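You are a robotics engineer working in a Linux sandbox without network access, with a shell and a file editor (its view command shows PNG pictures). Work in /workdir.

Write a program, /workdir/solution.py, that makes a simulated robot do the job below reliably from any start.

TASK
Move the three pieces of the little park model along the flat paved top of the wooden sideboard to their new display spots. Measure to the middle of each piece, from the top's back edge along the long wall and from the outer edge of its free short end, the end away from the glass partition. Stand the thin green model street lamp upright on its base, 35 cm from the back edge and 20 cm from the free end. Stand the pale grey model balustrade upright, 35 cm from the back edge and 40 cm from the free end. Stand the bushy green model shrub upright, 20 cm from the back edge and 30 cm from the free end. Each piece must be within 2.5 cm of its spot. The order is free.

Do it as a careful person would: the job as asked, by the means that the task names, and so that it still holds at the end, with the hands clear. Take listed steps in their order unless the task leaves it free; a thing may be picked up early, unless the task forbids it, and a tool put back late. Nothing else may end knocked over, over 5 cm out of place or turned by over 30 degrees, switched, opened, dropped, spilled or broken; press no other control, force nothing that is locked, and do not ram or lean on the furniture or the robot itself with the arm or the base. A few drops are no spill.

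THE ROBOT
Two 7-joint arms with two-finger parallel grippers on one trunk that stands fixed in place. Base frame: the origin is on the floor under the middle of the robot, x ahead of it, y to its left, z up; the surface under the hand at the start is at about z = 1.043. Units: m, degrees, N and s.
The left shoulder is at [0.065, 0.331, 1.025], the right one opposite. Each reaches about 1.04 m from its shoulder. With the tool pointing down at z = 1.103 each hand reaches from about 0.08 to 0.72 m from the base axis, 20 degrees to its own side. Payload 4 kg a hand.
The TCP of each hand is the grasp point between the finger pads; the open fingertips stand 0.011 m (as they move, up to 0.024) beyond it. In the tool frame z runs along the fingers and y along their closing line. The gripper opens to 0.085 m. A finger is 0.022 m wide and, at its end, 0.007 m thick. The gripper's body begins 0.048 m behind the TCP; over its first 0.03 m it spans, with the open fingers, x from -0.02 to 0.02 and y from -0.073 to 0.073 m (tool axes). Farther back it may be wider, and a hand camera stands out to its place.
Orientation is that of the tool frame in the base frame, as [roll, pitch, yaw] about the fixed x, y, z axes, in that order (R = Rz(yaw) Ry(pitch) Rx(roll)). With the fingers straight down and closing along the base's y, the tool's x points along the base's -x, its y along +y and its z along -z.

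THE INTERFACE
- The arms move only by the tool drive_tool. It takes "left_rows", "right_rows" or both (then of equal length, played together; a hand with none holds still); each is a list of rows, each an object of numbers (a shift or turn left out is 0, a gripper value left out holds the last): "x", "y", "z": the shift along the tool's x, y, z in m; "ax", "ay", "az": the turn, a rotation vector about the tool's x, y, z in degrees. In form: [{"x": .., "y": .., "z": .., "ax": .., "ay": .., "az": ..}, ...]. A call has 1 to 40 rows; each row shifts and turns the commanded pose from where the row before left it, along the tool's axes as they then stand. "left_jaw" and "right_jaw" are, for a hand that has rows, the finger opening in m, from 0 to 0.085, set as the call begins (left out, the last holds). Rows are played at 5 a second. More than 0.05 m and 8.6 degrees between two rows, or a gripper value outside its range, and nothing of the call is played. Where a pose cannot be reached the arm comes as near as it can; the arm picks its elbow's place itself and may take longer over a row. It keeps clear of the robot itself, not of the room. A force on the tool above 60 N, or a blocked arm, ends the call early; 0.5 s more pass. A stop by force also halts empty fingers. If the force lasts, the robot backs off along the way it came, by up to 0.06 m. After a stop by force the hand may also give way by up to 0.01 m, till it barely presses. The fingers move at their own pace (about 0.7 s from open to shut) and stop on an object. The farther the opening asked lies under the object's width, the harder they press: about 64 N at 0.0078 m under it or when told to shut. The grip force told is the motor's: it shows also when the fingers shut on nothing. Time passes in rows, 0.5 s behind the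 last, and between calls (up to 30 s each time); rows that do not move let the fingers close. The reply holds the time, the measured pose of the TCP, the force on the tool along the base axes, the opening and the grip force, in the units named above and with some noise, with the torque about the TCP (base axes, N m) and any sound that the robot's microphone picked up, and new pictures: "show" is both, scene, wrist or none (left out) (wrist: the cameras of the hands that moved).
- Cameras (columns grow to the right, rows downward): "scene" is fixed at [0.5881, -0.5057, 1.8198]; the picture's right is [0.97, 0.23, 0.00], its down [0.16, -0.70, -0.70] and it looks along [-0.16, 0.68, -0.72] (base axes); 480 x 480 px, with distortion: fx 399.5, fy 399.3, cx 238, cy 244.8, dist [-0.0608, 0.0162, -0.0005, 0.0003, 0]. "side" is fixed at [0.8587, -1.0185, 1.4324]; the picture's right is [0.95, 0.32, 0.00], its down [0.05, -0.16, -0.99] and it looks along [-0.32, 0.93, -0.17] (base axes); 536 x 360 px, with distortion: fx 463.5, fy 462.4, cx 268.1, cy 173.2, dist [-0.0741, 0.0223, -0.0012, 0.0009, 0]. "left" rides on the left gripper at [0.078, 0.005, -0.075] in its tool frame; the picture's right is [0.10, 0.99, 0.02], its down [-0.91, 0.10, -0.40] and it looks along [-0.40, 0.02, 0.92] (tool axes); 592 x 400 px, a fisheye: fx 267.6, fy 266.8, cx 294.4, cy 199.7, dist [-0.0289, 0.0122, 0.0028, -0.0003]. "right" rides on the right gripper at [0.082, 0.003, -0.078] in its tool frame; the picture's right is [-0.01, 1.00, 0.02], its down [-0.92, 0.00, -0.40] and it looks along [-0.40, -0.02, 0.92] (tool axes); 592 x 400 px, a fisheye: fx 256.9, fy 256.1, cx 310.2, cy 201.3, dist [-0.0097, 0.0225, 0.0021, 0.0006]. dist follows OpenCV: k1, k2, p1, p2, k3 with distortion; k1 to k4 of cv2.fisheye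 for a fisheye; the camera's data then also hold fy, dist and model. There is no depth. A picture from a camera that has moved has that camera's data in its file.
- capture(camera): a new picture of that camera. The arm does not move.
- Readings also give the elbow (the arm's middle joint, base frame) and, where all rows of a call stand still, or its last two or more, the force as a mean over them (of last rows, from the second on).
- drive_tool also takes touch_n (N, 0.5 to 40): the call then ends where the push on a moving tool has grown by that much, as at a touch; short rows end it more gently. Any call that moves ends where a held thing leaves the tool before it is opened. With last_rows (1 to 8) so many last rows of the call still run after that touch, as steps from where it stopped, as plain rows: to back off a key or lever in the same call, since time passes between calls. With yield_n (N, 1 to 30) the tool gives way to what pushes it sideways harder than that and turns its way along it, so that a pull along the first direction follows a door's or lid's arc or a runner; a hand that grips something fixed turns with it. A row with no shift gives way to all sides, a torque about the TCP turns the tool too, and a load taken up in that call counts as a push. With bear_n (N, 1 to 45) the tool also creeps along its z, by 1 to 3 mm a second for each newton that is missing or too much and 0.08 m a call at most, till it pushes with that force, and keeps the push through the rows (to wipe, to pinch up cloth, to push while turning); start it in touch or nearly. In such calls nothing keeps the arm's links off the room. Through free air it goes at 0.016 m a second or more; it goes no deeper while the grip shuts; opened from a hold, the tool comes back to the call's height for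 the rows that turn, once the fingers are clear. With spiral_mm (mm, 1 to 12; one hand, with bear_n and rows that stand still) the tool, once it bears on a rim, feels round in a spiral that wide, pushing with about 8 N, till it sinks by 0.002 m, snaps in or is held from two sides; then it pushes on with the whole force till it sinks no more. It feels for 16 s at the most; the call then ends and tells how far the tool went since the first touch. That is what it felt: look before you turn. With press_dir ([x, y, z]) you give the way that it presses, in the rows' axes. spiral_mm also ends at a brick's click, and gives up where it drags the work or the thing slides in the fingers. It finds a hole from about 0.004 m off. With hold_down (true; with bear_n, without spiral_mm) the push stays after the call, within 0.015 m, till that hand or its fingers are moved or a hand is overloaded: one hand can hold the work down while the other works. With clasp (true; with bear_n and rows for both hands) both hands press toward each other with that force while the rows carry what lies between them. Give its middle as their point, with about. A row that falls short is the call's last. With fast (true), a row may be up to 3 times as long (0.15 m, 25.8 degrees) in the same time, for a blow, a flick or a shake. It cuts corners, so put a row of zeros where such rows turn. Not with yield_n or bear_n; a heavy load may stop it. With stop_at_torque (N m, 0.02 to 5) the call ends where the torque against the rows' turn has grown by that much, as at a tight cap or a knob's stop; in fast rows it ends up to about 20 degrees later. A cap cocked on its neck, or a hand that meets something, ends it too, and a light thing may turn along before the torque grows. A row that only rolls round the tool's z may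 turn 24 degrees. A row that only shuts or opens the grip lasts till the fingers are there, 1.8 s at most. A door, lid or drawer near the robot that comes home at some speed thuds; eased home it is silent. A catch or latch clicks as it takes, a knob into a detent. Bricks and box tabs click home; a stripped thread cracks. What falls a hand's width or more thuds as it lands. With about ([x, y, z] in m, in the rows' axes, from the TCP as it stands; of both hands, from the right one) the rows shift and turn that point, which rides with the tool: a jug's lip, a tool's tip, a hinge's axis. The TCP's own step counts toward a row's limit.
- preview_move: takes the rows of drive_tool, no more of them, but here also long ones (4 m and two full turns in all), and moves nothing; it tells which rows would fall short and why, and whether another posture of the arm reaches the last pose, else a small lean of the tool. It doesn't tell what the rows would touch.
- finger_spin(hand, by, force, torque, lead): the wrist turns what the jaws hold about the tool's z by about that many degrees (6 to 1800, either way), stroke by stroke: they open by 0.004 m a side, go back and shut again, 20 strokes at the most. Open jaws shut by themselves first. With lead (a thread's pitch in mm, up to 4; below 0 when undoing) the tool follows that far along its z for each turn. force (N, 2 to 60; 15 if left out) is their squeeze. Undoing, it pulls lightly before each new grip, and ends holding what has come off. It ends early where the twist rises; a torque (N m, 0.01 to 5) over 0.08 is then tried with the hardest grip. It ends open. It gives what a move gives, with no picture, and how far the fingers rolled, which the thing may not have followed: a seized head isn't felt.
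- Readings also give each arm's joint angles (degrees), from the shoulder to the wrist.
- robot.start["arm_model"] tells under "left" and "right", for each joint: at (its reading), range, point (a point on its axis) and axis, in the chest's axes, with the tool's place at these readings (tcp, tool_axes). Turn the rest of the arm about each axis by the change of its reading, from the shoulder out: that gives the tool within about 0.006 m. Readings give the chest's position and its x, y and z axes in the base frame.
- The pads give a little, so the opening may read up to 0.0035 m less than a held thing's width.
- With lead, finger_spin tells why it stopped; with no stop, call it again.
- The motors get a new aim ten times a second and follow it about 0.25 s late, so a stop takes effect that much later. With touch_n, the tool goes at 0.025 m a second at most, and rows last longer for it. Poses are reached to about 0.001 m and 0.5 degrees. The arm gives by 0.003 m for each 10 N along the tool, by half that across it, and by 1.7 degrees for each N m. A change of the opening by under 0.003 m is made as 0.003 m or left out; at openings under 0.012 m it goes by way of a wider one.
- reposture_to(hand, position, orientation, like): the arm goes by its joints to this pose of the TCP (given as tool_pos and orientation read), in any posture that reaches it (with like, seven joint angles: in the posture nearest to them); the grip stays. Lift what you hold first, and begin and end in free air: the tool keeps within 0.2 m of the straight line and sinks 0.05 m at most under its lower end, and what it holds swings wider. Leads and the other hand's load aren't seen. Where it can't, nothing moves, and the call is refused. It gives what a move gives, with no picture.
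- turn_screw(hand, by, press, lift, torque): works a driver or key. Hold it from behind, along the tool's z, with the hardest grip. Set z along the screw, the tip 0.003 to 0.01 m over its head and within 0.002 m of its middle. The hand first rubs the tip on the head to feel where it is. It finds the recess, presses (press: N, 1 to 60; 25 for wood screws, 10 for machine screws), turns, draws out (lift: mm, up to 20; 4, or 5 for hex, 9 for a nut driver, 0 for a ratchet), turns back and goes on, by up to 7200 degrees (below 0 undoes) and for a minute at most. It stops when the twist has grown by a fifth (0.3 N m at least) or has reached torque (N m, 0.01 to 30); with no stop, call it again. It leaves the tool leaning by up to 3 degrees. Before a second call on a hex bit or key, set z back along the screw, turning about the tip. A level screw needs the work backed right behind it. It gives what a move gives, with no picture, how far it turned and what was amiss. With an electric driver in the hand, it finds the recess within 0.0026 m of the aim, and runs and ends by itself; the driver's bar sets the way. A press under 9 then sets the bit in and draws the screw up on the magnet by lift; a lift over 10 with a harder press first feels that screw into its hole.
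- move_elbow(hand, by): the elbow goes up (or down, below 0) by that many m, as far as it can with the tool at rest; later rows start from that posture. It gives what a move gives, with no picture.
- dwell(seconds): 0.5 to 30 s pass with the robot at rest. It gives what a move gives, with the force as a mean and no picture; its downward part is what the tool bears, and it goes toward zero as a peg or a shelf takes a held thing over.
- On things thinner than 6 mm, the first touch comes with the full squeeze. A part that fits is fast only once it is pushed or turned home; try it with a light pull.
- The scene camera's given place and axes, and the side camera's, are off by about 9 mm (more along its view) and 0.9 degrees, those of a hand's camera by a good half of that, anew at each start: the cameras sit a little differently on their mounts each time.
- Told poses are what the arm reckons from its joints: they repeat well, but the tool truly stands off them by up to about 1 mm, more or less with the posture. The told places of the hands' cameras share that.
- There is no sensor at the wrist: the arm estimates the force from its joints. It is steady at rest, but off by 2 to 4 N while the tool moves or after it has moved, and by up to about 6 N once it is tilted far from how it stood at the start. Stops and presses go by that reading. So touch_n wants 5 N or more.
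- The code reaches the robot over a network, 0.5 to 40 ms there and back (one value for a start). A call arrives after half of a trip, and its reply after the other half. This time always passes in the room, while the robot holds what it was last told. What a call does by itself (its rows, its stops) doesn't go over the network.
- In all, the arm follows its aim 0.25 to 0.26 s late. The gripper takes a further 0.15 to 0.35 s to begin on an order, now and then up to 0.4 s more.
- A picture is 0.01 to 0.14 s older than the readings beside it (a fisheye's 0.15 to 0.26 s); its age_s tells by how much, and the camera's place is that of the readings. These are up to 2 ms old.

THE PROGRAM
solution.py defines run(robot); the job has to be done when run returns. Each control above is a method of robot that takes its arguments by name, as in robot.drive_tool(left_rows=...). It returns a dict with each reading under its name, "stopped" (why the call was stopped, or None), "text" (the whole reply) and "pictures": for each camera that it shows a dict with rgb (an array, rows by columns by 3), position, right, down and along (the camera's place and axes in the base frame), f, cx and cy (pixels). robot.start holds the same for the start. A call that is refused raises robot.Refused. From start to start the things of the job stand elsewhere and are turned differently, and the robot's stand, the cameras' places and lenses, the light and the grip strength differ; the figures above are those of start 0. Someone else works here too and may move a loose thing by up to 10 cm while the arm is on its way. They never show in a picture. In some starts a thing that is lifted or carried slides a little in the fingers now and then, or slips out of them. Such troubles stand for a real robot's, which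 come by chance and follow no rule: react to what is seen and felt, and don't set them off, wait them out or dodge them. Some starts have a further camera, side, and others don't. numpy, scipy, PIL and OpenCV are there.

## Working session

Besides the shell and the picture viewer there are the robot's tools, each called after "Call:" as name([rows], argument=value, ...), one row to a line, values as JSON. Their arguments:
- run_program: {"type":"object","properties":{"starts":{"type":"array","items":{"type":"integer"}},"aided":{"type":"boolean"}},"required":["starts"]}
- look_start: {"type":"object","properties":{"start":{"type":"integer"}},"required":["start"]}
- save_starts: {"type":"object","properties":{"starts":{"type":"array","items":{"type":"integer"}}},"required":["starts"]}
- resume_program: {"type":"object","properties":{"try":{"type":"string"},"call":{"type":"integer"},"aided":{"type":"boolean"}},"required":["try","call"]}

Start 0 reads:
t: 0.0
left_tool_pos: [0.3398, 0.3101, 1.244]
left_orientation: [-179.9, 0.0, 180.0]
left_ft_force: [0.0, 0.0, 0.0]
left_torque: [0.0, 0.0, 0.0]
left_grip_width: 0.0851
left_gripper_force: 0.1
left_joint angles: [80.9, -9.6, 62.4, 73.4, 9.1, 110.8, 164.4]
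left_elbow: [0.0591, 0.395, 1.4411]
right_tool_pos: [0.3762, -0.0098, 1.2438]
right_orientation: [179.9, 0.0, 180.0]
right_ft_force: [0.0, 0.0, 0.0]
right_torque: [0.0, 0.0, 0.0]
right_grip_width: 0.0851
right_gripper_force: 0.1
right_joint angles: [45.0, 23.9, -0.4, 38.9, 0.1, 117.2, 134.7]
right_elbow: [0.184, -0.2129, 1.4099]
chest position: [0.0001, -0.0001, 1.0247]
chest axes: [[1.0, -0.0003, 0.0], [0.0003, 1.0, 0.0], [0.0, 0.0, 1.0]]
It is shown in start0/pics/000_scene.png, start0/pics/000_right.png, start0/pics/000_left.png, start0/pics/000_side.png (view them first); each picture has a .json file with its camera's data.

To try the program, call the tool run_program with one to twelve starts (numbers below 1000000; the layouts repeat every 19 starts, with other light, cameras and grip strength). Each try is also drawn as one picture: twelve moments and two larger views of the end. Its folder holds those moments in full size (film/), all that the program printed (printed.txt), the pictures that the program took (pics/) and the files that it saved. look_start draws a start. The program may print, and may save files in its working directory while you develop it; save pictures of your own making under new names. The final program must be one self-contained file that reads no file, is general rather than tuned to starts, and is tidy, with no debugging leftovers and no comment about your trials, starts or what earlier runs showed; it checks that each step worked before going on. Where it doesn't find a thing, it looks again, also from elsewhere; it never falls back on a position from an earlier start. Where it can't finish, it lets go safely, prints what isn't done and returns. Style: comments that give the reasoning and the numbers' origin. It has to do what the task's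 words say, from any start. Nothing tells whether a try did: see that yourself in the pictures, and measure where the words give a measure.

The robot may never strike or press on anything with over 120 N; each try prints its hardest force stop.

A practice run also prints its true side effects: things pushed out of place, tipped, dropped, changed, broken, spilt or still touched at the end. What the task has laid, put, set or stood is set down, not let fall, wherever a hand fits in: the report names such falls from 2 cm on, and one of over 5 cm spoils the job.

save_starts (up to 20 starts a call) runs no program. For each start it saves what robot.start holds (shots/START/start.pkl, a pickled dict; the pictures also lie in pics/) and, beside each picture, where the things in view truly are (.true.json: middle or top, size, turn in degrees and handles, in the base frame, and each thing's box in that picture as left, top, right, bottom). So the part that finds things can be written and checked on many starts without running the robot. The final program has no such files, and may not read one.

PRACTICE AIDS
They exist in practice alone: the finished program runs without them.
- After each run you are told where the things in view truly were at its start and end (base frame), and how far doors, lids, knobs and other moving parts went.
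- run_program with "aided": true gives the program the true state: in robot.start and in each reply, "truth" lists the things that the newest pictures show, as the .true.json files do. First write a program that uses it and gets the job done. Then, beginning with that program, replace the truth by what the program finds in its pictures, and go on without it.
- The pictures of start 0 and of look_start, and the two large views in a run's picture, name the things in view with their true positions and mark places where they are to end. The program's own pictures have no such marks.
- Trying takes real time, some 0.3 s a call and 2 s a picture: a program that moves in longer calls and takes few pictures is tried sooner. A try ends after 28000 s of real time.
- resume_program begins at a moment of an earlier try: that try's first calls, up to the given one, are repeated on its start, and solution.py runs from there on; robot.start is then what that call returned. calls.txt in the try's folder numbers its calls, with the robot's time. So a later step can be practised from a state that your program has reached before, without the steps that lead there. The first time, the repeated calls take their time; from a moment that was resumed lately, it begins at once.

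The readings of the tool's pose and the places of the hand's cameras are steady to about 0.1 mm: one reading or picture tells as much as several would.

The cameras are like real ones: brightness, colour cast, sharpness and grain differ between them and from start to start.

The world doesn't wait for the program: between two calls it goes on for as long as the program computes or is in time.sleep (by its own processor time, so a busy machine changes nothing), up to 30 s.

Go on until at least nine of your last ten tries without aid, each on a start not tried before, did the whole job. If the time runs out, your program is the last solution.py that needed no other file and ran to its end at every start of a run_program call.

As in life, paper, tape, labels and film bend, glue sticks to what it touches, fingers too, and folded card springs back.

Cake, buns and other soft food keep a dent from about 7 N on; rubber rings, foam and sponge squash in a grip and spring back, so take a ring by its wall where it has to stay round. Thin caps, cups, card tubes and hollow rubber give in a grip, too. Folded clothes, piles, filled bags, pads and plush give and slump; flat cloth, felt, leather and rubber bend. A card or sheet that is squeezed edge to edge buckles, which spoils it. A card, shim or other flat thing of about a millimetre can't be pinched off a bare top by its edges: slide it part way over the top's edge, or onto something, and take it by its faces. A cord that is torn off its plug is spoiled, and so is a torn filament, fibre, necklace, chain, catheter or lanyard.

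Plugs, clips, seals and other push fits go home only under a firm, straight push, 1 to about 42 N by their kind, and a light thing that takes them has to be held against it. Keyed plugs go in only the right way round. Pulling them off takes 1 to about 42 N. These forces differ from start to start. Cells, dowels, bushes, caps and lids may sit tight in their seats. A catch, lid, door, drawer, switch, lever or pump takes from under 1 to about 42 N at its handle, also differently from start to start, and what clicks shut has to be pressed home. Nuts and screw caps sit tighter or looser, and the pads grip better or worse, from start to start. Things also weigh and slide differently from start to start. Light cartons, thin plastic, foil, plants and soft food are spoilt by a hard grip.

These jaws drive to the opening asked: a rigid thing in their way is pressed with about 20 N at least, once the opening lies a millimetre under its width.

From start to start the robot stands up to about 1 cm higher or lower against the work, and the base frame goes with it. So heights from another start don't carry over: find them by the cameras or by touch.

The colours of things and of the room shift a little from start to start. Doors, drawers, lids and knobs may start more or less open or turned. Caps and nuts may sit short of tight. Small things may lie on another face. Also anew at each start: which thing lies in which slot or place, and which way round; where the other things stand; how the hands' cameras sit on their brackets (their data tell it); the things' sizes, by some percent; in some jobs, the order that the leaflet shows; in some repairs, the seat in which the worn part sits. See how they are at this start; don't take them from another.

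```bash
cd /workdir; ls -laR . | head -50; for f in start0/pics/*.json; do echo $f; cat $f; echo; done; nproc; python3 -c "import cv2, scipy, numpy; print(cv2.__version__, scipy.__version__, numpy.__version__)"; pip list 2>/dev/null
```

```text
.:
total 16
drwxr-xr-x  4 agent agent 4096 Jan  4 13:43 .
drwxr-xr-x 22 root  root  4096 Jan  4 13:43 ..
drwxr-xr-x  2 agent agent 4096 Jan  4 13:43 pics
drwxr-xr-x  3 agent agent 4096 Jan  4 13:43 start0

./pics:
total 8
drwxr-xr-x 2 agent agent 4096 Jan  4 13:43 .
drwxr-xr-x 4 agent agent 4096 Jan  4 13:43 ..

./start0:
total 12
drwxr-xr-x 3 agent agent 4096 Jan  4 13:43 .
drwxr-xr-x 4 agent agent 4096 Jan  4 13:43 ..
drwxr-xr-x 2 agent agent 4096 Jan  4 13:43 pics

./start0/pics:
total 1256
drwxr-xr-x 2 agent agent   4096 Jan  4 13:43 .
drwxr-xr-x 3 agent agent   4096 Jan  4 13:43 ..
-rw-r--r-- 1 agent agent    273 Jan  1  1970 000_left.json
-rw-r--r-- 1 agent agent 309513 Jan  1  1970 000_left.png
-rw-r--r-- 1 agent agent    272 Jan  1  1970 000_right.json
-rw-r--r-- 1 agent agent 364609 Jan  1  1970 000_right.png
-rw-r--r-- 1 agent agent    276 Jan  1  1970 000_scene.json
-rw-r--r-- 1 agent agent 326893 Jan  1  1970 000_scene.png
-rw-r--r-- 1 agent agent    277 Jan  1  1970 000_side.json
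-rw-r--r-- 1 agent agent 250934 Jan  1  1970 000_side.png
start0/pics/000_left.json
{"position": [0.2604, 0.3145, 1.3196], "right": [-0.1009, 0.9946, -0.0225], "down": [0.9126, 0.1016, 0.3959], "along": [0.396, 0.0195, -0.918], "f": 267.6, "cx": 294.4, "cy": 199.7, "fy": 266.8, "dist": [-0.0289, 0.0122, 0.0028, -0.0003], "model": "fisheye", "age_s": 0.23}
start0/pics/000_right.json
{"position": [0.2939, -0.0068, 1.3214], "right": [0.008, 0.9998, -0.022], "down": [0.917, 0.0014, 0.3988], "along": [0.3987, -0.0234, -0.9168], "f": 256.9, "cx": 310.2, "cy": 201.3, "fy": 256.1, "dist": [-0.0097, 0.0225, 0.0021, 0.0006], "model": "fisheye", "age_s": 0.21}
start0/pics/000_scene.json
{"position": [0.5881, -0.5057, 1.8198], "right": [0.9741, 0.226, 0.0], "down": [0.1617, -0.6969, -0.6987], "along": [-0.1579, 0.6806, -0.7154], "f": 399.5, "cx": 238.0, "cy": 244.8, "fy": 399.3, "dist": [-0.0608, 0.0162, -0.0005, 0.0003, 0], "model": "radial", "age_s": 0.043}
start0/pics/000_side.json
{"position": [0.8587, -1.0185, 1.4324], "right": [0.9459, 0.3245, 0.0], "down": [0.0537, -0.1565, -0.9862], "along": [-0.3201, 0.9328, -0.1655], "f": 463.5, "cx": 268.1, "cy": 173.2, "fy": 462.4, "dist": [-0.0741, 0.0223, -0.0012, 0.0009, 0], "model": "radial", "age_s": 0.062}
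2
4.12.0 1.16.1 2.3.5
```

View /workdir/start0/pics/000_scene.png

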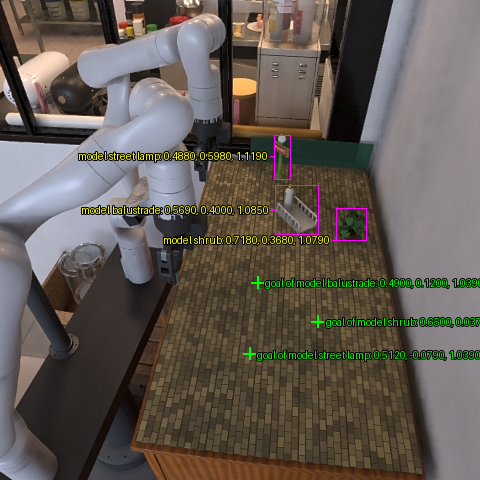

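View /workdir/start0/pics/000_right.png

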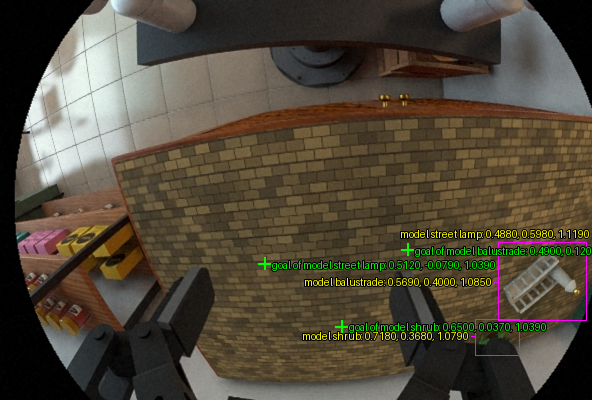

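View /workdir/start0/pics/000_left.png

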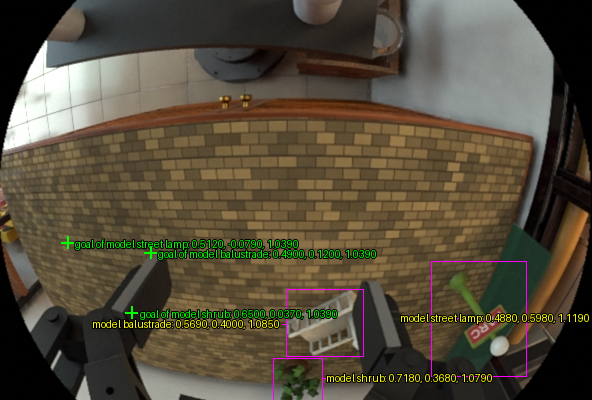

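View /workdir/start0/pics/000_side.png

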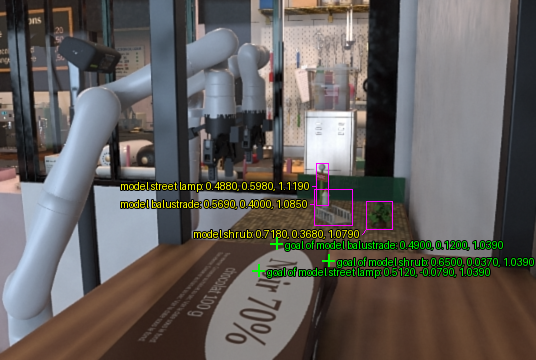

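Call:
save_starts(starts=[0,1,2,3,4,5,6,7,8,9,10,11,12,13,14,15,16,17,18,19])

```text
shots/0: start.pkl, pics/000_scene.true.json, pics/000_right.true.json, pics/000_left.true.json, pics/000_side.true.json
shots/1: start.pkl, pics/000_scene.true.json, pics/000_right.true.json, pics/000_left.true.json, pics/000_side.true.json
shots/2: start.pkl, pics/000_scene.true.json, pics/000_right.true.json, pics/000_left.true.json, pics/000_side.true.json
shots/3: start.pkl, pics/000_scene.true.json, pics/000_right.true.json, pics/000_left.true.json, pics/000_side.true.json
shots/4: start.pkl, pics/000_scene.true.json, pics/000_right.true.json, pics/000_left.true.json, pics/000_side.true.json
shots/5: start.pkl, pics/000_scene.true.json, pics/000_right.true.json, pics/000_left.true.json, pics/000_side.true.json
shots/6: start.pkl, pics/000_scene.true.json, pics/000_right.true.json, pics/000_left.true.json, pics/000_side.true.json
shots/7: start.pkl, pics/000_scene.true.json, pics/000_right.true.json, pics/000_left.true.json, pics/000_side.true.json
shots/8: start.pkl, pics/000_scene.true.json, pics/000_right.true.json, pics/000_left.true.json, pics/000_side.true.json
shots/9: start.pkl, pics/000_scene.true.json, pics/000_right.true.json, pics/000_left.true.json, pics/000_side.true.json
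shots/10: start.pkl, pics/000_scene.true.json, pics/000_right.true.json, pics/000_left.true.json, pics/000_side.true.json
shots/11: start.pkl, pics/000_scene.true.json, pics/000_right.true.json, pics/000_left.true.json, pics/000_side.true.json
shots/12: start.pkl, pics/000_scene.true.json, pics/000_right.true.json, pics/000_left.true.json, pics/000_side.true.json
shots/13: start.pkl, pics/000_scene.true.json, pics/000_right.true.json, pics/000_left.true.json, pics/000_side.true.json
shots/14: start.pkl, pics/000_scene.true.json, pics/000_right.true.json, pics/000_left.true.json, pics/000_side.true.json
shots/15: start.pkl, pics/000_scene.true.json, pics/000_right.true.json, pics/000_left.true.json, pics/000_side.true.json
shots/16: start.pkl, pics/000_scene.true.json, pics/000_right.true.json, pics/000_left.true.json, pics/000_side.true.json
shots/17: start.pkl, pics/000_scene.true.json, pics/000_right.true.json, pics/000_left.true.json, pics/000_side.true.json
shots/18: start.pkl, pics/000_scene.true.json, pics/000_right.true.json, pics/000_left.true.json, pics/000_side.true.json
shots/19: start.pkl, pics/000_scene.true.json, pics/000_right.true.json, pics/000_left.true.json, pics/000_side.true.json
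```

```bash
cd /workdir; ls shots/0 shots/0/pics; cat shots/0/pics/000_scene.true.json; echo; cat shots/1/pics/000_scene.true.json; echo; python3 -c "
import pickle
s=pickle.load(open('shots/0/start.pkl','rb'))
for k,v in s.items():
    if k=='pictures':
        for c,p in v.items(): print(c,{a:(b if a!='rgb' else b.shape) for a,b in p.items()})
    else: print(k,repr(v))
"
```

```text
shots/0:
pics
start.pkl

shots/0/pics:
000_left.json
000_left.png
000_left.true.json
000_right.json
000_right.png
000_right.true.json
000_scene.json
000_scene.png
000_scene.true.json
000_side.json
000_side.png
000_side.true.json
{"time_s": 0.0, "things": [{"name": "model street lamp", "centre": [0.488, 0.598, 1.119], "size": [0.064, 0.034, 0.152], "yaw": -39.0, "tilt": 0, "foot_top_z": [1.043, 1.194], "box": [274, 135, 290, 179]}, {"name": "sideboard top", "top": [0.602, 0.012, 1.043], "size": [0.48, 0.44], "yaw": -84.0}, {"name": "model balustrade", "centre": [0.569, 0.4, 1.085], "size": [0.117, 0.07, 0.085], "yaw": -47.0, "tilt": 0, "foot_top_z": [1.043, 1.128], "box": [275, 185, 318, 234]}, {"name": "model shrub", "centre": [0.718, 0.368, 1.079], "size": [0.065, 0.065, 0.073], "yaw": -157.0, "tilt": 0, "foot_top_z": [1.043, 1.116], "box": [336, 208, 366, 240]}]}
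{"time_s": 0.0, "things": [{"name": "model street lamp", "centre": [0.52, 0.267, 1.117], "size": [0.057, 0.03, 0.147], "yaw": -64.0, "tilt": 0, "foot_top_z": [1.044, 1.19], "box": [219, 188, 232, 224]}, {"name": "sideboard top", "top": [0.657, -0.054, 1.044], "size": [0.48, 0.44], "yaw": -88.0}, {"name": "model balustrade", "centre": [0.606, 0.536, 1.087], "size": [0.127, 0.071, 0.087], "yaw": -59.0, "tilt": 0, "foot_top_z": [1.044, 1.131], "box": [222, 126, 260, 170]}, {"name": "model shrub", "centre": [0.843, 0.5, 1.08], "size": [0.064, 0.064, 0.072], "yaw": -123.0, "tilt": 0, "foot_top_z": [1.044, 1.116], "box": [302, 134, 325, 160]}, {"name": "rolling pin", "centre": [0.486, 0.709, 1.105], "size": [0.468, 0.044, 0.044], "yaw": 2.0, "tilt": 0, "foot_top_z": [1.083, 1.127], "box": [151, 98, 265, 125]}]}
stopped None
text 't: 0.0\nleft_tool_pos: [0.3398, 0.3101, 1.244]\nleft_orientation: [-179.9, 0.0, 180.0]\nleft_ft_force: [0.0, 0.0, 0.0]\nleft_torque: [0.0, 0.0, 0.0]\nleft_grip_width: 0.0851\nleft_gripper_force: 0.1\nleft_joint angles: [80.9, -9.6, 62.4, 73.4, 9.1, 110.8, 164.4]\nleft_elbow: [0.0591, 0.395, 1.4411]\nright_tool_pos: [0.3762, -0.0098, 1.2438]\nright_orientation: [179.9, 0.0, 180.0]\nright_ft_force: [0.0, 0.0, 0.0]\nright_torque: [0.0, 0.0, 0.0]\nright_grip_width: 0.0851\nright_gripper_force: 0.1\nright_joint angles: [45.0, 23.9, -0.4, 38.9, 0.1, 117.2, 134.7]\nright_elbow: [0.184, -0.2129, 1.4099]\nchest position: [0.0001, -0.0001, 1.0247]\nchest axes: [[1.0, -0.0003, 0.0], [0.0003, 1.0, 0.0], [0.0, 0.0, 1.0]]'
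t 0.0
left_tool_pos [0.3398, 0.3101, 1.244]
left_orientation [-179.9, 0.0, 180.0]
left_ft_force [0.0, 0.0, 0.0]
left_torque [0.0, 0.0, 0.0]
left_grip_width 0.0851
left_gripper_force 0.1
left_joint angles [80.9, -9.6, 62.4, 73.4, 9.1, 110.8, 164.4]
left_elbow [0.0591, 0.395, 1.4411]
right_tool_pos [0.3762, -0.0098, 1.2438]
right_orientation [179.9, 0.0, 180.0]
right_ft_force [0.0, 0.0, 0.0]
right_torque [0.0, 0.0, 0.0]
right_grip_width 0.0851
right_gripper_force 0.1
right_joint angles [45.0, 23.9, -0.4, 38.9, 0.1, 117.2, 134.7]
right_elbow [0.184, -0.2129, 1.4099]
chest position [0.0001, -0.0001, 1.0247]
chest axes [[1.0, -0.0003, 0.0], [0.0003, 1.0, 0.0], [0.0, 0.0, 1.0]]
scene {'position': array([ 0.5881, -0.5057,  1.8198]), 'right': array([0.9741, 0.226 , 0.    ]), 'down': array([ 0.1617, -0.6969, -0.6987]), 'along': array([-0.1579,  0.6806, -0.7154]), 'f': 399.5, 'cx': 238.0, 'cy': 244.8, 'fy': 399.3, 'dist': array([-0.0608,  0.0162, -0.0005,  0.0003,  0.    ]), 'model': 'radial', 'age_s': 0.043, 'rgb': (480, 480, 3)}
right {'position': array([ 0.2939, -0.0068,  1.3214]), 'right': array([ 0.008 ,  0.9998, -0.022 ]), 'down': array([0.917 , 0.0014, 0.3988]), 'along': array([ 0.3987, -0.0234, -0.9168]), 'f': 256.9, 'cx': 310.2, 'cy': 201.3, 'fy': 256.1, 'dist': array([-0.0097,  0.0225,  0.0021,  0.0006]), 'model': 'fisheye', 'age_s': 0.21, 'rgb': (400, 592, 3)}
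left {'position': array([0.2604, 0.3145, 1.3196]), 'right': array([-0.1009,  0.9946, -0.0225]), 'down': array([0.9126, 0.1016, 0.3959]), 'along': array([ 0.396 ,  0.0195, -0.918 ]), 'f': 267.6, 'cx': 294.4, 'cy': 199.7, 'fy': 266.8, 'dist': array([-0.0289,  0.0122,  0.0028, -0.0003]), 'model': 'fisheye', 'age_s': 0.23, 'rgb': (400, 592, 3)}
side {'position': array([ 0.8587, -1.0185,  1.4324]), 'right': array([0.9459, 0.3245, 0.    ]), 'down': array([ 0.0537, -0.1565, -0.9862]), 'along': array([-0.3201,  0.9328, -0.1655]), 'f': 463.5, 'cx': 268.1, 'cy': 173.2, 'fy': 462.4, 'dist': array([-0.0741,  0.0223, -0.0012,  0.0009,  0.    ]), 'model': 'radial', 'age_s': 0.062, 'rgb': (360, 536, 3)}
arm_model {'left': {'at': [80.88, -9.62, 62.4, 73.37, 9.07, 110.81, 164.44], 'range': [[-175.0, 175.0], [-126.0, 126.0], [-175.0, 175.0], [2.0, 145.0], [-175.0, 175.0], [-117.0, 117.0], [-175.0, 175.0]], 'point': [[0.06, 0.33, -0.1284], [0.0653, 0.3309, 0.0], [0.066, 0.3666, 0.2074], [0.0584, 0.3953, 0.4158], [0.244, 0.3371, 0.491], [0.3393, 0.3105, 0.5287], [0.3394, 0.3101, 0.3613]], 'axis': [[0.0, 0.0, -1.0], [0.9874, 0.1585, 0.0], [-0.0265, 0.165, 0.9859], [0.319, 0.9361, -0.1481], [0.9002, -0.2504, 0.3563], [0.2683, 0.9633, -0.0008], [0.0008, -0.001, -1.0]], 'slides': [False, False, False, False, False, False, False], 'tcp': [0.3395, 0.31, 0.2192], 'tool_axes': [[-1.0, 0.0, -0.0008], [0.0, 1.0, -0.001], [0.0008, -0.001, -1.0]]}, 'right': {'at': [45.02, 23.86, -0.38, 38.9, 0.14, 117.19, 134.68], 'range': [[-175.0, 175.0], [-126.0, 126.0], [-175.0, 175.0], [2.0, 145.0], [-175.0, 175.0], [-117.0, 117.0], [-175.0, 175.0]], 'point': [[0.06, -0.33, -0.1284], [0.0638, -0.3338, 0.0], [0.1285, -0.2781, 0.1924], [0.1841, -0.2134, 0.3848], [0.3099, -0.0772, 0.4802], [0.3761, -0.0102, 0.5287],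 [0.376, -0.0099, 0.3612]], 'axis': [[0.0, 0.0, 1.0], [-0.7073, 0.7069, 0.0], [-0.286, -0.2862, -0.9145], [-0.7116, 0.7026, 0.0027], [-0.6255, -0.6318, -0.4577], [-0.7108, 0.7034, 0.0005], [-0.0002, -0.001, 1.0]], 'slides': [False, False, False, False, False, False, False], 'tcp': [0.376, -0.0098, 0.2192], 'tool_axes': [[-1.0, 0.0004, -0.0002], [0.0004, 1.0, 0.001], [0.0002, 0.001, -1.0]]}}
```

```bash
cd /workdir; mkdir -p v; cat > mont.py <<'E'
import pickle,numpy as np,cv2,sys
def load(i): return pickle.load(open(f'shots/{i}/start.pkl','rb'))
if __name__=='__main__':
    for name,rng in (('a',range(0,9)),('b',range(9,18))):
        ims=[]
        for i in rng:
            im=load(i)['pictures']['scene']['rgb'][:,:,::-1].copy()
            print(im.shape)
            im=cv2.resize(im,(480,480))
            cv2.putText(im,str(i),(5,25),0,1,(0,255,255),2); ims.append(im)
        cv2.imwrite(f'v/scene_{name}.png',np.vstack([np.hstack(ims[k*3:k*3+3]) for k in range(3)]))
E
python3 mont.py
```

```text
(480, 480, 3)
(480, 480, 3)
(480, 480, 3)
(480, 480, 3)
(480, 480, 3)
(480, 480, 3)
(480, 480, 3)
(480, 480, 3)
(480, 480, 3)
(480, 480, 3)
(480, 480, 3)
(480, 480, 3)
(480, 480, 3)
(480, 480, 3)
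(480, 480, 3)
(480, 480, 3)
(480, 480, 3)
(480, 480, 3)
```

View /workdir/v/scene_a.png

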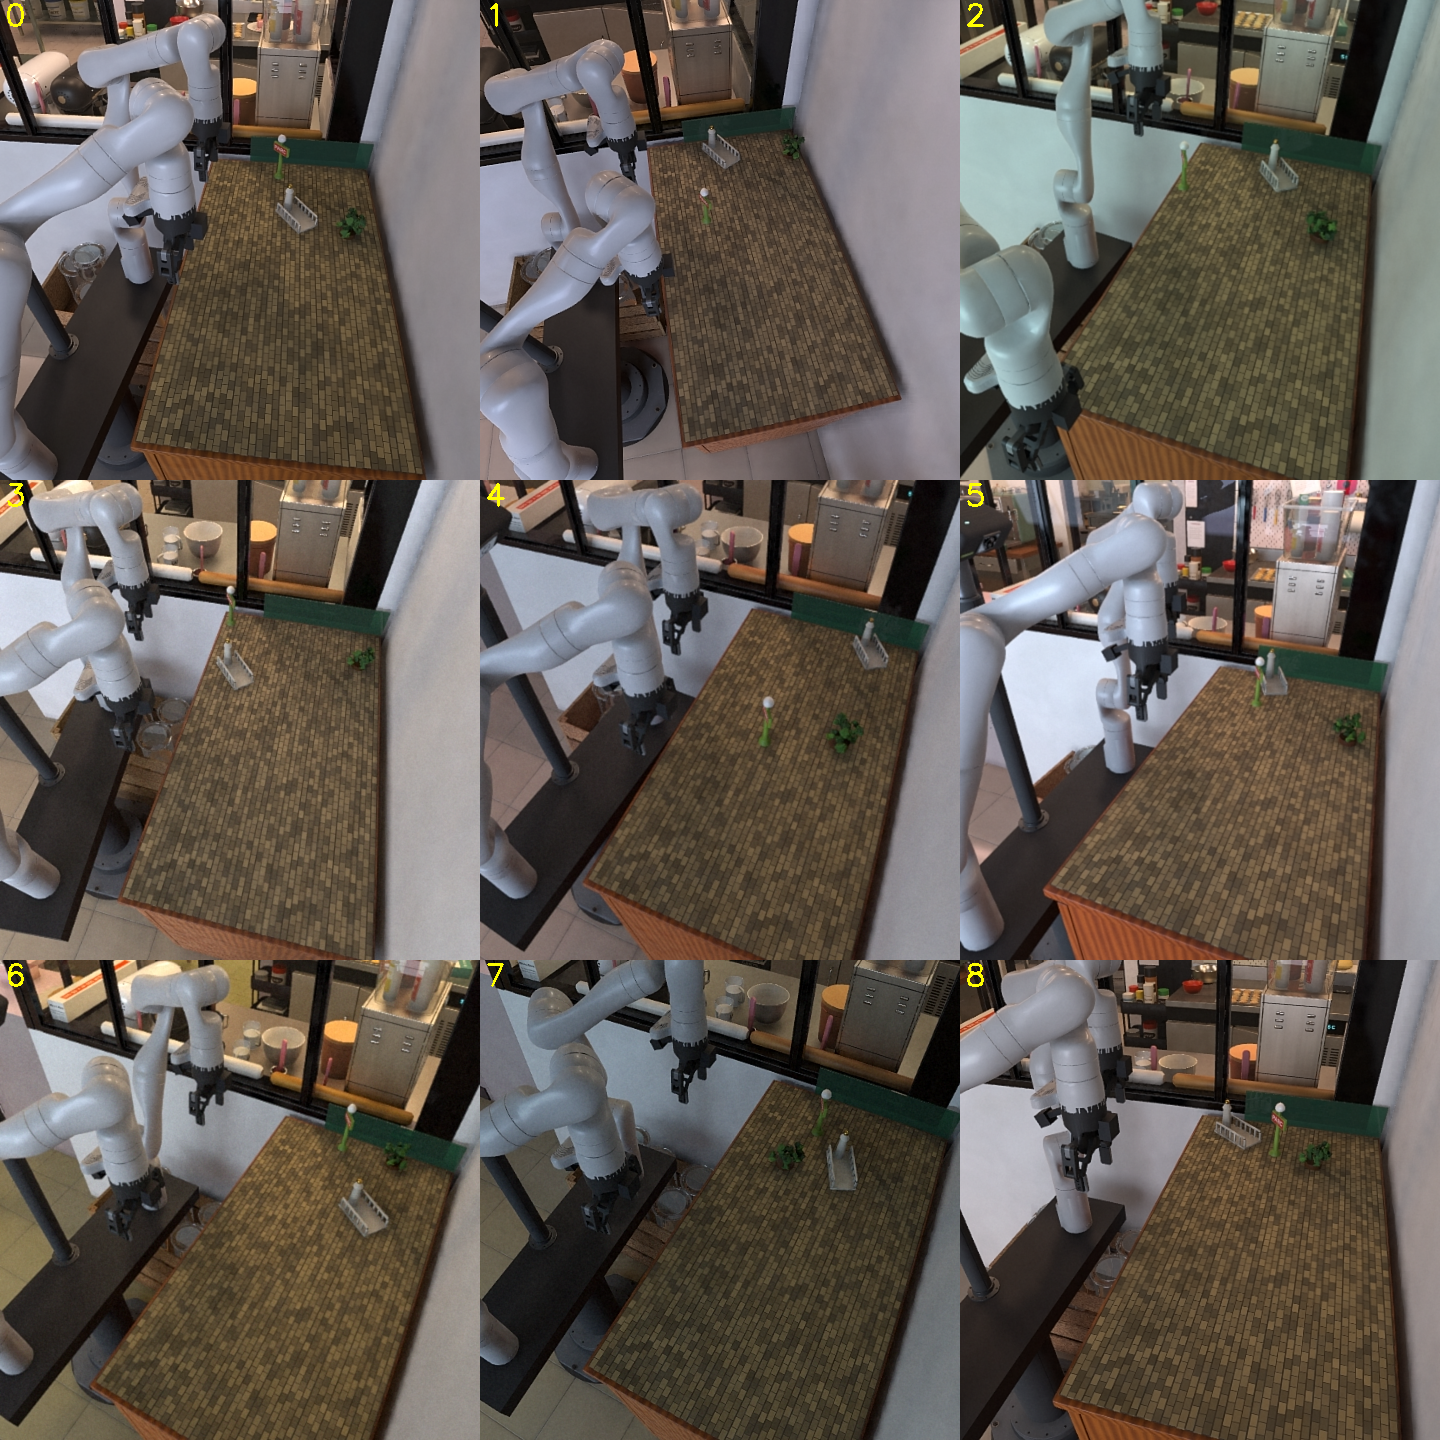

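View /workdir/v/scene_b.png

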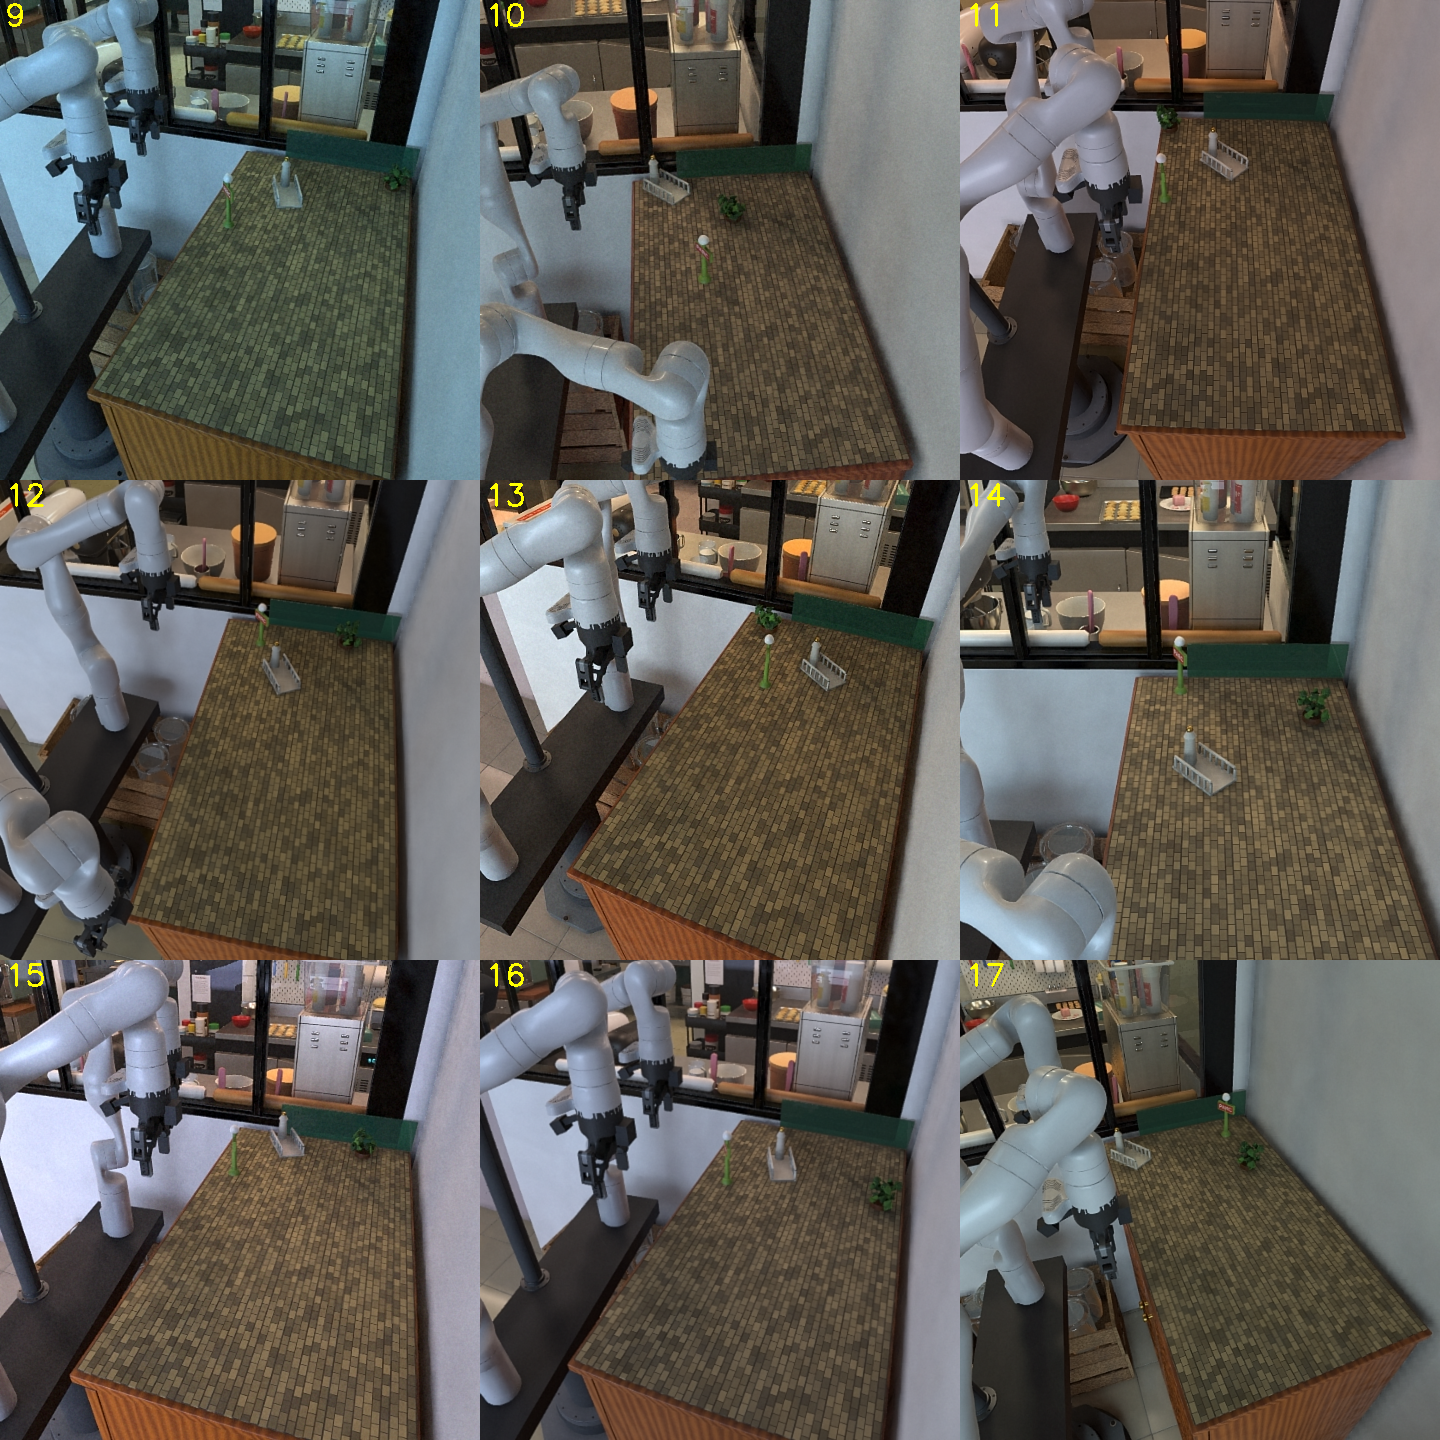

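```bash
cd /workdir; cat > tr.py <<'E'
import json,glob,sys
from mont import load
def truth(i):
    d={}
    for f in glob.glob(f'shots/{i}/pics/*.true.json'):
        for t in json.load(open(f))['things']: d[t['name']]=t
    return d
if __name__=='__main__':
  for i in range(20):
    s=load(i); print(i,s['left_tool_pos'],s['right_tool_pos'],s['left_orientation'],s['right_orientation'],list(s['pictures']), s['pictures']['scene']['position'])
    for n,t in sorted(truth(i).items()): print('    ',n,t.get('centre',t.get('top')),t['size'],t['yaw'],t.get('tilt'))
E
python3 tr.py
```

```text
0 [0.3398, 0.3101, 1.244] [0.3762, -0.0098, 1.2438] [-179.9, 0.0, 180.0] [179.9, 0.0, 180.0] ['scene', 'right', 'left', 'side'] [ 0.5881 -0.5057  1.8198]
     model balustrade [0.569, 0.4, 1.085] [0.117, 0.07, 0.085] -47.0 0
     model shrub [0.718, 0.368, 1.079] [0.065, 0.065, 0.073] -157.0 0
     model street lamp [0.488, 0.598, 1.119] [0.064, 0.034, 0.152] -39.0 0
     sideboard top [0.602, 0.012, 1.043] [0.48, 0.44] -84.0 None
1 [0.3361, 0.314, 1.2446] [0.3738, -0.0408, 1.2448] [180.0, 0.0, -179.9] [-180.0, 0.0, 180.0] ['scene', 'right', 'left', 'side'] [ 0.4682 -0.3939  1.9751]
     model balustrade [0.606, 0.536, 1.087] [0.127, 0.071, 0.087] -59.0 0
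     model shrub [0.843, 0.5, 1.08] [0.064, 0.064, 0.072] -123.0 0
     model street lamp [0.52, 0.267, 1.117] [0.057, 0.03, 0.147] -64.0 0
     rolling pin [0.486, 0.709, 1.105] [0.468, 0.044, 0.044] 2.0 0
     sideboard top [0.657, -0.054, 1.044] [0.48, 0.44] -88.0 None
2 [0.3054, 0.3437, 1.2686] [0.499, -0.3346, 1.1294] [180.0, 0.0, -180.0] [180.0, 0.0, 180.0] ['scene', 'right', 'left', 'side'] [ 0.7989 -0.5607  1.7895]
     model balustrade [0.587, 0.587, 1.093] [0.113, 0.068, 0.096] -48.0 0
     model shrub [0.751, 0.384, 1.083] [0.067, 0.067, 0.076] 79.0 0
     model street lamp [0.361, 0.434, 1.116] [0.061, 0.033, 0.141] -58.0 0
     sideboard top [0.65, 0.043, 1.045] [0.48, 0.44] -85.0 None
3 [0.2954, 0.2331, 1.2349] [0.3662, -0.0858, 1.2353] [-180.0, 0.0, 179.9] [-180.0, 0.0, 179.9] ['scene', 'right', 'left', 'side'] [ 0.6222 -0.5147  1.9371]
     model balustrade [0.532, 0.278, 1.079] [0.124, 0.066, 0.09] -55.0 0
     model shrub [0.908, 0.361, 1.069] [0.061, 0.061, 0.069] 146.0 0
     model street lamp [0.489, 0.503, 1.106] [0.063, 0.034, 0.144] -63.0 0
     sideboard top [0.68, -0.138, 1.034] [0.48, 0.44] -96.0 None
4 [0.2921, 0.2367, 1.2393] [0.3755, -0.0258, 1.2393] [-180.0, 0.0, 179.9] [-180.0, 0.0, 180.0] ['scene', 'right', 'left', 'side'] [ 0.7398 -0.404   1.8965]
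     model balustrade [0.669, 0.612, 1.085] [0.112, 0.066, 0.094] -54.0 0
     model shrub [0.688, 0.268, 1.077] [0.069, 0.069, 0.077] -123.0 0
     model street lamp [0.524, 0.191, 1.117] [0.06, 0.032, 0.157] -55.0 0
     sideboard top [0.604, 0.01, 1.038] [0.48, 0.44] -85.0 None
5 [0.2917, 0.2369, 1.2688] [0.3763, -0.0104, 1.2369] [179.9, 0.1, 179.8] [-180.0, 0.0, -180.0] ['scene', 'right', 'left', 'side'] [ 0.7265 -0.6567  1.6585]
     model balustrade [0.518, 0.539, 1.083] [0.128, 0.072, 0.095] -67.0 0
     model shrub [0.77, 0.302, 1.071] [0.062, 0.062, 0.069] -59.0 0
     model street lamp [0.501, 0.407, 1.11] [0.061, 0.032, 0.148] -63.0 0
     sideboard top [0.594, -0.057, 1.036] [0.48, 0.44] -90.0 None
6 [0.3188, 0.3307, 1.235] [0.3755, -0.0291, 1.2346] [-180.0, 0.0, 179.9] [180.0, -0.1, 180.0] ['scene', 'right', 'left', 'side'] [ 0.8092 -0.4098  1.9099]
     model balustrade [0.749, 0.365, 1.078] [0.118, 0.073, 0.089] -36.0 0
     model shrub [0.766, 0.59, 1.069] [0.062, 0.062, 0.069] -78.0 0
     model street lamp [0.614, 0.587, 1.114] [0.056, 0.03, 0.16] -57.0 0
     sideboard top [0.692, -0.029, 1.034] [0.48, 0.44] -89.0 None
7 [0.3381, 0.312, 1.2455] [0.3727, -0.0519, 1.2459] [-180.0, 0.1, 179.9] [180.0, 0.0, 180.0] ['scene', 'right', 'left', 'side'] [ 0.7514 -0.3832  1.9398]
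     model balustrade [0.712, 0.395, 1.089] [0.126, 0.065, 0.089] -68.0 0
     model shrub [0.574, 0.353, 1.082] [0.066, 0.066, 0.074] 153.0 0
     model street lamp [0.616, 0.498, 1.119] [0.064, 0.034, 0.15] -68.0 0
     sideboard top [0.694, -0.031, 1.044] [0.48, 0.44] -91.0 None
8 [0.2912, 0.2375, 1.2378] [0.3763, -0.0022, 1.2375] [-180.0, 0.1, 180.0] [179.9, 0.0, 180.0] ['scene', 'right', 'left', 'side'] [ 0.7646 -0.5924  1.7245]
     model balustrade [0.522, 0.528, 1.08] [0.129, 0.069, 0.088] -33.0 0
     model shrub [0.747, 0.448, 1.071] [0.062, 0.062, 0.069] 153.0 0
     model street lamp [0.641, 0.473, 1.112] [0.062, 0.033, 0.151] -49.0 0
     sideboard top [0.707, -0.035, 1.036] [0.48, 0.44] -87.0 None
9 [0.3251, 0.1893, 1.2444] [0.357, -0.1205, 1.2445] [180.0, 0.0, 180.0] [180.0, 0.0, 179.9] ['scene', 'right', 'left', 'side'] [ 0.7502 -0.7472  1.7536]
     model balustrade [0.659, 0.336, 1.088] [0.127, 0.071, 0.088] -75.0 0
     model shrub [0.958, 0.449, 1.078] [0.061, 0.061, 0.069] -146.0 0
     model street lamp [0.53, 0.165, 1.12] [0.056, 0.03, 0.153] -56.0 0
     sideboard top [0.706, -0.122, 1.044] [0.48, 0.44] -96.0 None
10 [0.2726, 0.2593, 1.2546] [0.4989, -0.3353, 1.1296] [-180.0, 0.0, -180.0] [-180.0, 0.0, 180.0] ['scene', 'right', 'left', 'side'] [ 0.5317 -0.8049  2.0905]
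     model balustrade [0.459, 0.596, 1.101] [0.126, 0.074, 0.094] -44.0 0
     model shrub [0.643, 0.466, 1.089] [0.064, 0.064, 0.072] 41.0 0
     model street lamp [0.555, 0.233, 1.123] [0.064, 0.034, 0.139] -59.0 0
     sideboard top [0.667, -0.008, 1.054] [0.48, 0.44] -88.0 None
11 [0.2928, 0.2366, 1.241] [0.3742, -0.0413, 1.2406] [-180.0, 0.1, 180.0] [-180.0, 0.0, 179.9] ['scene', 'right', 'left', 'side'] [ 0.5118 -0.5458  1.8466]
     model balustrade [0.603, 0.366, 1.087] [0.123, 0.074, 0.095] -46.0 0
     model shrub [0.443, 0.541, 1.076] [0.065, 0.065, 0.073] 21.0 0
     model street lamp [0.437, 0.233, 1.115] [0.06, 0.032, 0.151] -82.0 0
     sideboard top [0.663, -0.088, 1.04] [0.48, 0.44] -93.0 None
12 [0.3036, 0.3455, 1.2495] [0.499, -0.3356, 1.1293] [179.9, 0.0, -179.8] [-180.0, 0.0, 180.0] ['scene', 'right', 'left', 'side'] [ 0.78   -0.4682  1.9529]
     model balustrade [0.612, 0.426, 1.091] [0.125, 0.072, 0.084] -53.0 0
     model shrub [0.769, 0.63, 1.086] [0.065, 0.065, 0.073] -65.0 0
     model street lamp [0.515, 0.55, 1.121] [0.06, 0.032, 0.145] -38.0 0
     sideboard top [0.742, -0.003, 1.049] [0.48, 0.44] -83.0 None
13 [0.3329, 0.1754, 1.2534] [0.3609, -0.1051, 1.2532] [-180.0, 0.0, -179.9] [-180.0, 0.0, 180.0] ['scene', 'right', 'left', 'side'] [ 0.7662 -0.6567  1.7841]
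     model balustrade [0.723, 0.306, 1.096] [0.112, 0.065, 0.088] -40.0 0
     model shrub [0.533, 0.476, 1.09] [0.067, 0.067, 0.076] 59.0 0
     model street lamp [0.59, 0.22, 1.128] [0.057, 0.03, 0.151] -77.0 0
     sideboard top [0.692, -0.133, 1.052] [0.48, 0.44] -94.0 None
14 [0.2158, 0.6425, 1.2534] [0.4985, -0.3348, 1.1299] [-180.0, 0.0, 180.0] [179.9, 0.1, 179.9] ['scene', 'right', 'left', 'side'] [ 0.6347 -0.6582  1.8689]
     model balustrade [0.608, 0.306, 1.096] [0.119, 0.076, 0.089] -46.0 0
     model shrub [0.852, 0.508, 1.088] [0.064, 0.064, 0.072] -93.0 0
     model street lamp [0.542, 0.617, 1.127] [0.063, 0.033, 0.15] -61.0 0
     rolling pin [0.558, 0.778, 1.113] [0.48, 0.043, 0.043] 1.0 0
     sideboard top [0.721, 0.014, 1.052] [0.48, 0.44] -89.0 None
     silicone spatula [0.506, 0.874, 1.041] [0.047, 0.297, 0.011] -13.0 86
     utensil beaker [0.251, 0.947, 0.968] [0.062, 0.062, 0.159] -22.0 0
15 [0.3117, 0.2104, 1.2481] [0.3748, -0.0295, 1.2481] [-180.0, 0.0, -180.0] [-180.0, 0.0, 180.0] ['scene', 'right', 'left', 'side'] [ 0.6775 -0.725   1.6715]
     model balustrade [0.576, 0.471, 1.089] [0.129, 0.074, 0.083] -67.0 0
     model shrub [0.799, 0.472, 1.082] [0.063, 0.063, 0.071] -11.0 0
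     model street lamp [0.459, 0.283, 1.117] [0.063, 0.033, 0.141] -77.0 0
     sideboard top [0.648, -0.122, 1.047] [0.48, 0.44] -94.0 None
16 [0.33, 0.1806, 1.2462] [0.3541, -0.1247, 1.2744] [180.0, 0.0, -180.0] [179.8, 0.1, 180.0] ['scene', 'right', 'left', 'side'] [ 0.7047 -0.6869  1.7129]
     model balustrade [0.611, 0.325, 1.093] [0.124, 0.069, 0.096] -75.0 0
     model shrub [0.877, 0.226, 1.081] [0.064, 0.064, 0.072] -114.0 0
     model street lamp [0.481, 0.227, 1.121] [0.057, 0.031, 0.153] -67.0 0
     sideboard top [0.654, -0.117, 1.045] [0.48, 0.44] -96.0 None
17 [0.3081, 0.3402, 1.2429] [0.375, -0.0288, 1.2431] [-179.9, 0.0, 180.0] [-180.0, 0.0, 180.0] ['scene', 'right', 'left', 'side'] [ 0.4105 -0.5306  1.7948]
     model balustrade [0.46, 0.54, 1.087] [0.115, 0.073, 0.091] -50.0 0
     model shrub [0.807, 0.397, 1.08] [0.067, 0.067, 0.075] -143.0 0
     model street lamp [0.795, 0.588, 1.119] [0.065, 0.035, 0.154] -54.0 0
     sideboard top [0.715, 0.006, 1.042] [0.48, 0.44] -85.0 None
18 [0.28, 0.2524, 1.2466] [0.3721, -0.0579, 1.247] [-180.0, 0.0, -179.8] [179.9, 0.0, 179.9] ['scene', 'right', 'left', 'side'] [ 0.571  -0.4755  1.9494]
     model balustrade [0.619, 0.203, 1.09] [0.123, 0.069, 0.088] -69.0 0
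     model shrub [0.791, 0.548, 1.079] [0.059, 0.059, 0.067] 155.0 0
     model street lamp [0.595, 0.438, 1.118] [0.059, 0.031, 0.145] -53.0 0
     sideboard top [0.668, -0.086, 1.046] [0.48, 0.44] -93.0 None
19 [0.3206, 0.3299, 1.2438] [0.3745, -0.0345, 1.2435] [180.0, 0.0, 180.0] [180.0, -0.1, 180.0] ['scene', 'right', 'left', 'side'] [ 0.7722 -0.4919  1.7872]
     model balustrade [0.569, 0.4, 1.085] [0.117, 0.07, 0.085] -47.0 0
     model shrub [0.718, 0.368, 1.079] [0.065, 0.065, 0.073] -157.0 0
     model street lamp [0.488, 0.598, 1.119] [0.064, 0.034, 0.152] -39.0 0
     sideboard top [0.602, 0.012, 1.043] [0.48, 0.44] -84.0 None
```

```bash
cd /workdir; cat > crops.py <<'E'
import json,cv2,numpy as np
from mont import load
for key in ('lamp','balustrade','shrub'):
    out=[]
    for i in range(20):
        s=load(i)
        for c in ('left','right','scene','side'):
            if c not in s['pictures']: continue
            for t in json.load(open(f'shots/{i}/pics/000_{c}.true.json'))['things']:
                if key in t['name'] and 'box' in t:
                    b=t['box']; a=max(b[2]-b[0],b[3]-b[1])
                    out.append((c,a,i,b))
    ims=[]
    for cam,n in (('left',10),('scene',5),('side',5)):
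      for c,a,i,b in sorted([o for o in out if o[0]==cam],key=lambda o:-o[1])[:n]:
        im=load(i)['pictures'][c]['rgb'][:,:,::-1]
        cx,cy=(b[0]+b[2])/2,(b[1]+b[3])/2
        p=cv2.getRectSubPix(np.ascontiguousarray(im),(a+10,a+10),(cx,cy))
        p=cv2.resize(p,(280,280),interpolation=cv2.INTER_CUBIC)
        cv2.putText(p,f'{i}{c}',(2,15),0,.5,(0,255,255),1); ims.append(p)
    while len(ims)<20: ims.append(ims[0]*0)
    cv2.imwrite(f'v/{key}.png',np.vstack([np.hstack(ims[k*5:k*5+5]) for k in range(4)]))
E
python3 crops.py
```

```text
(no output)
```

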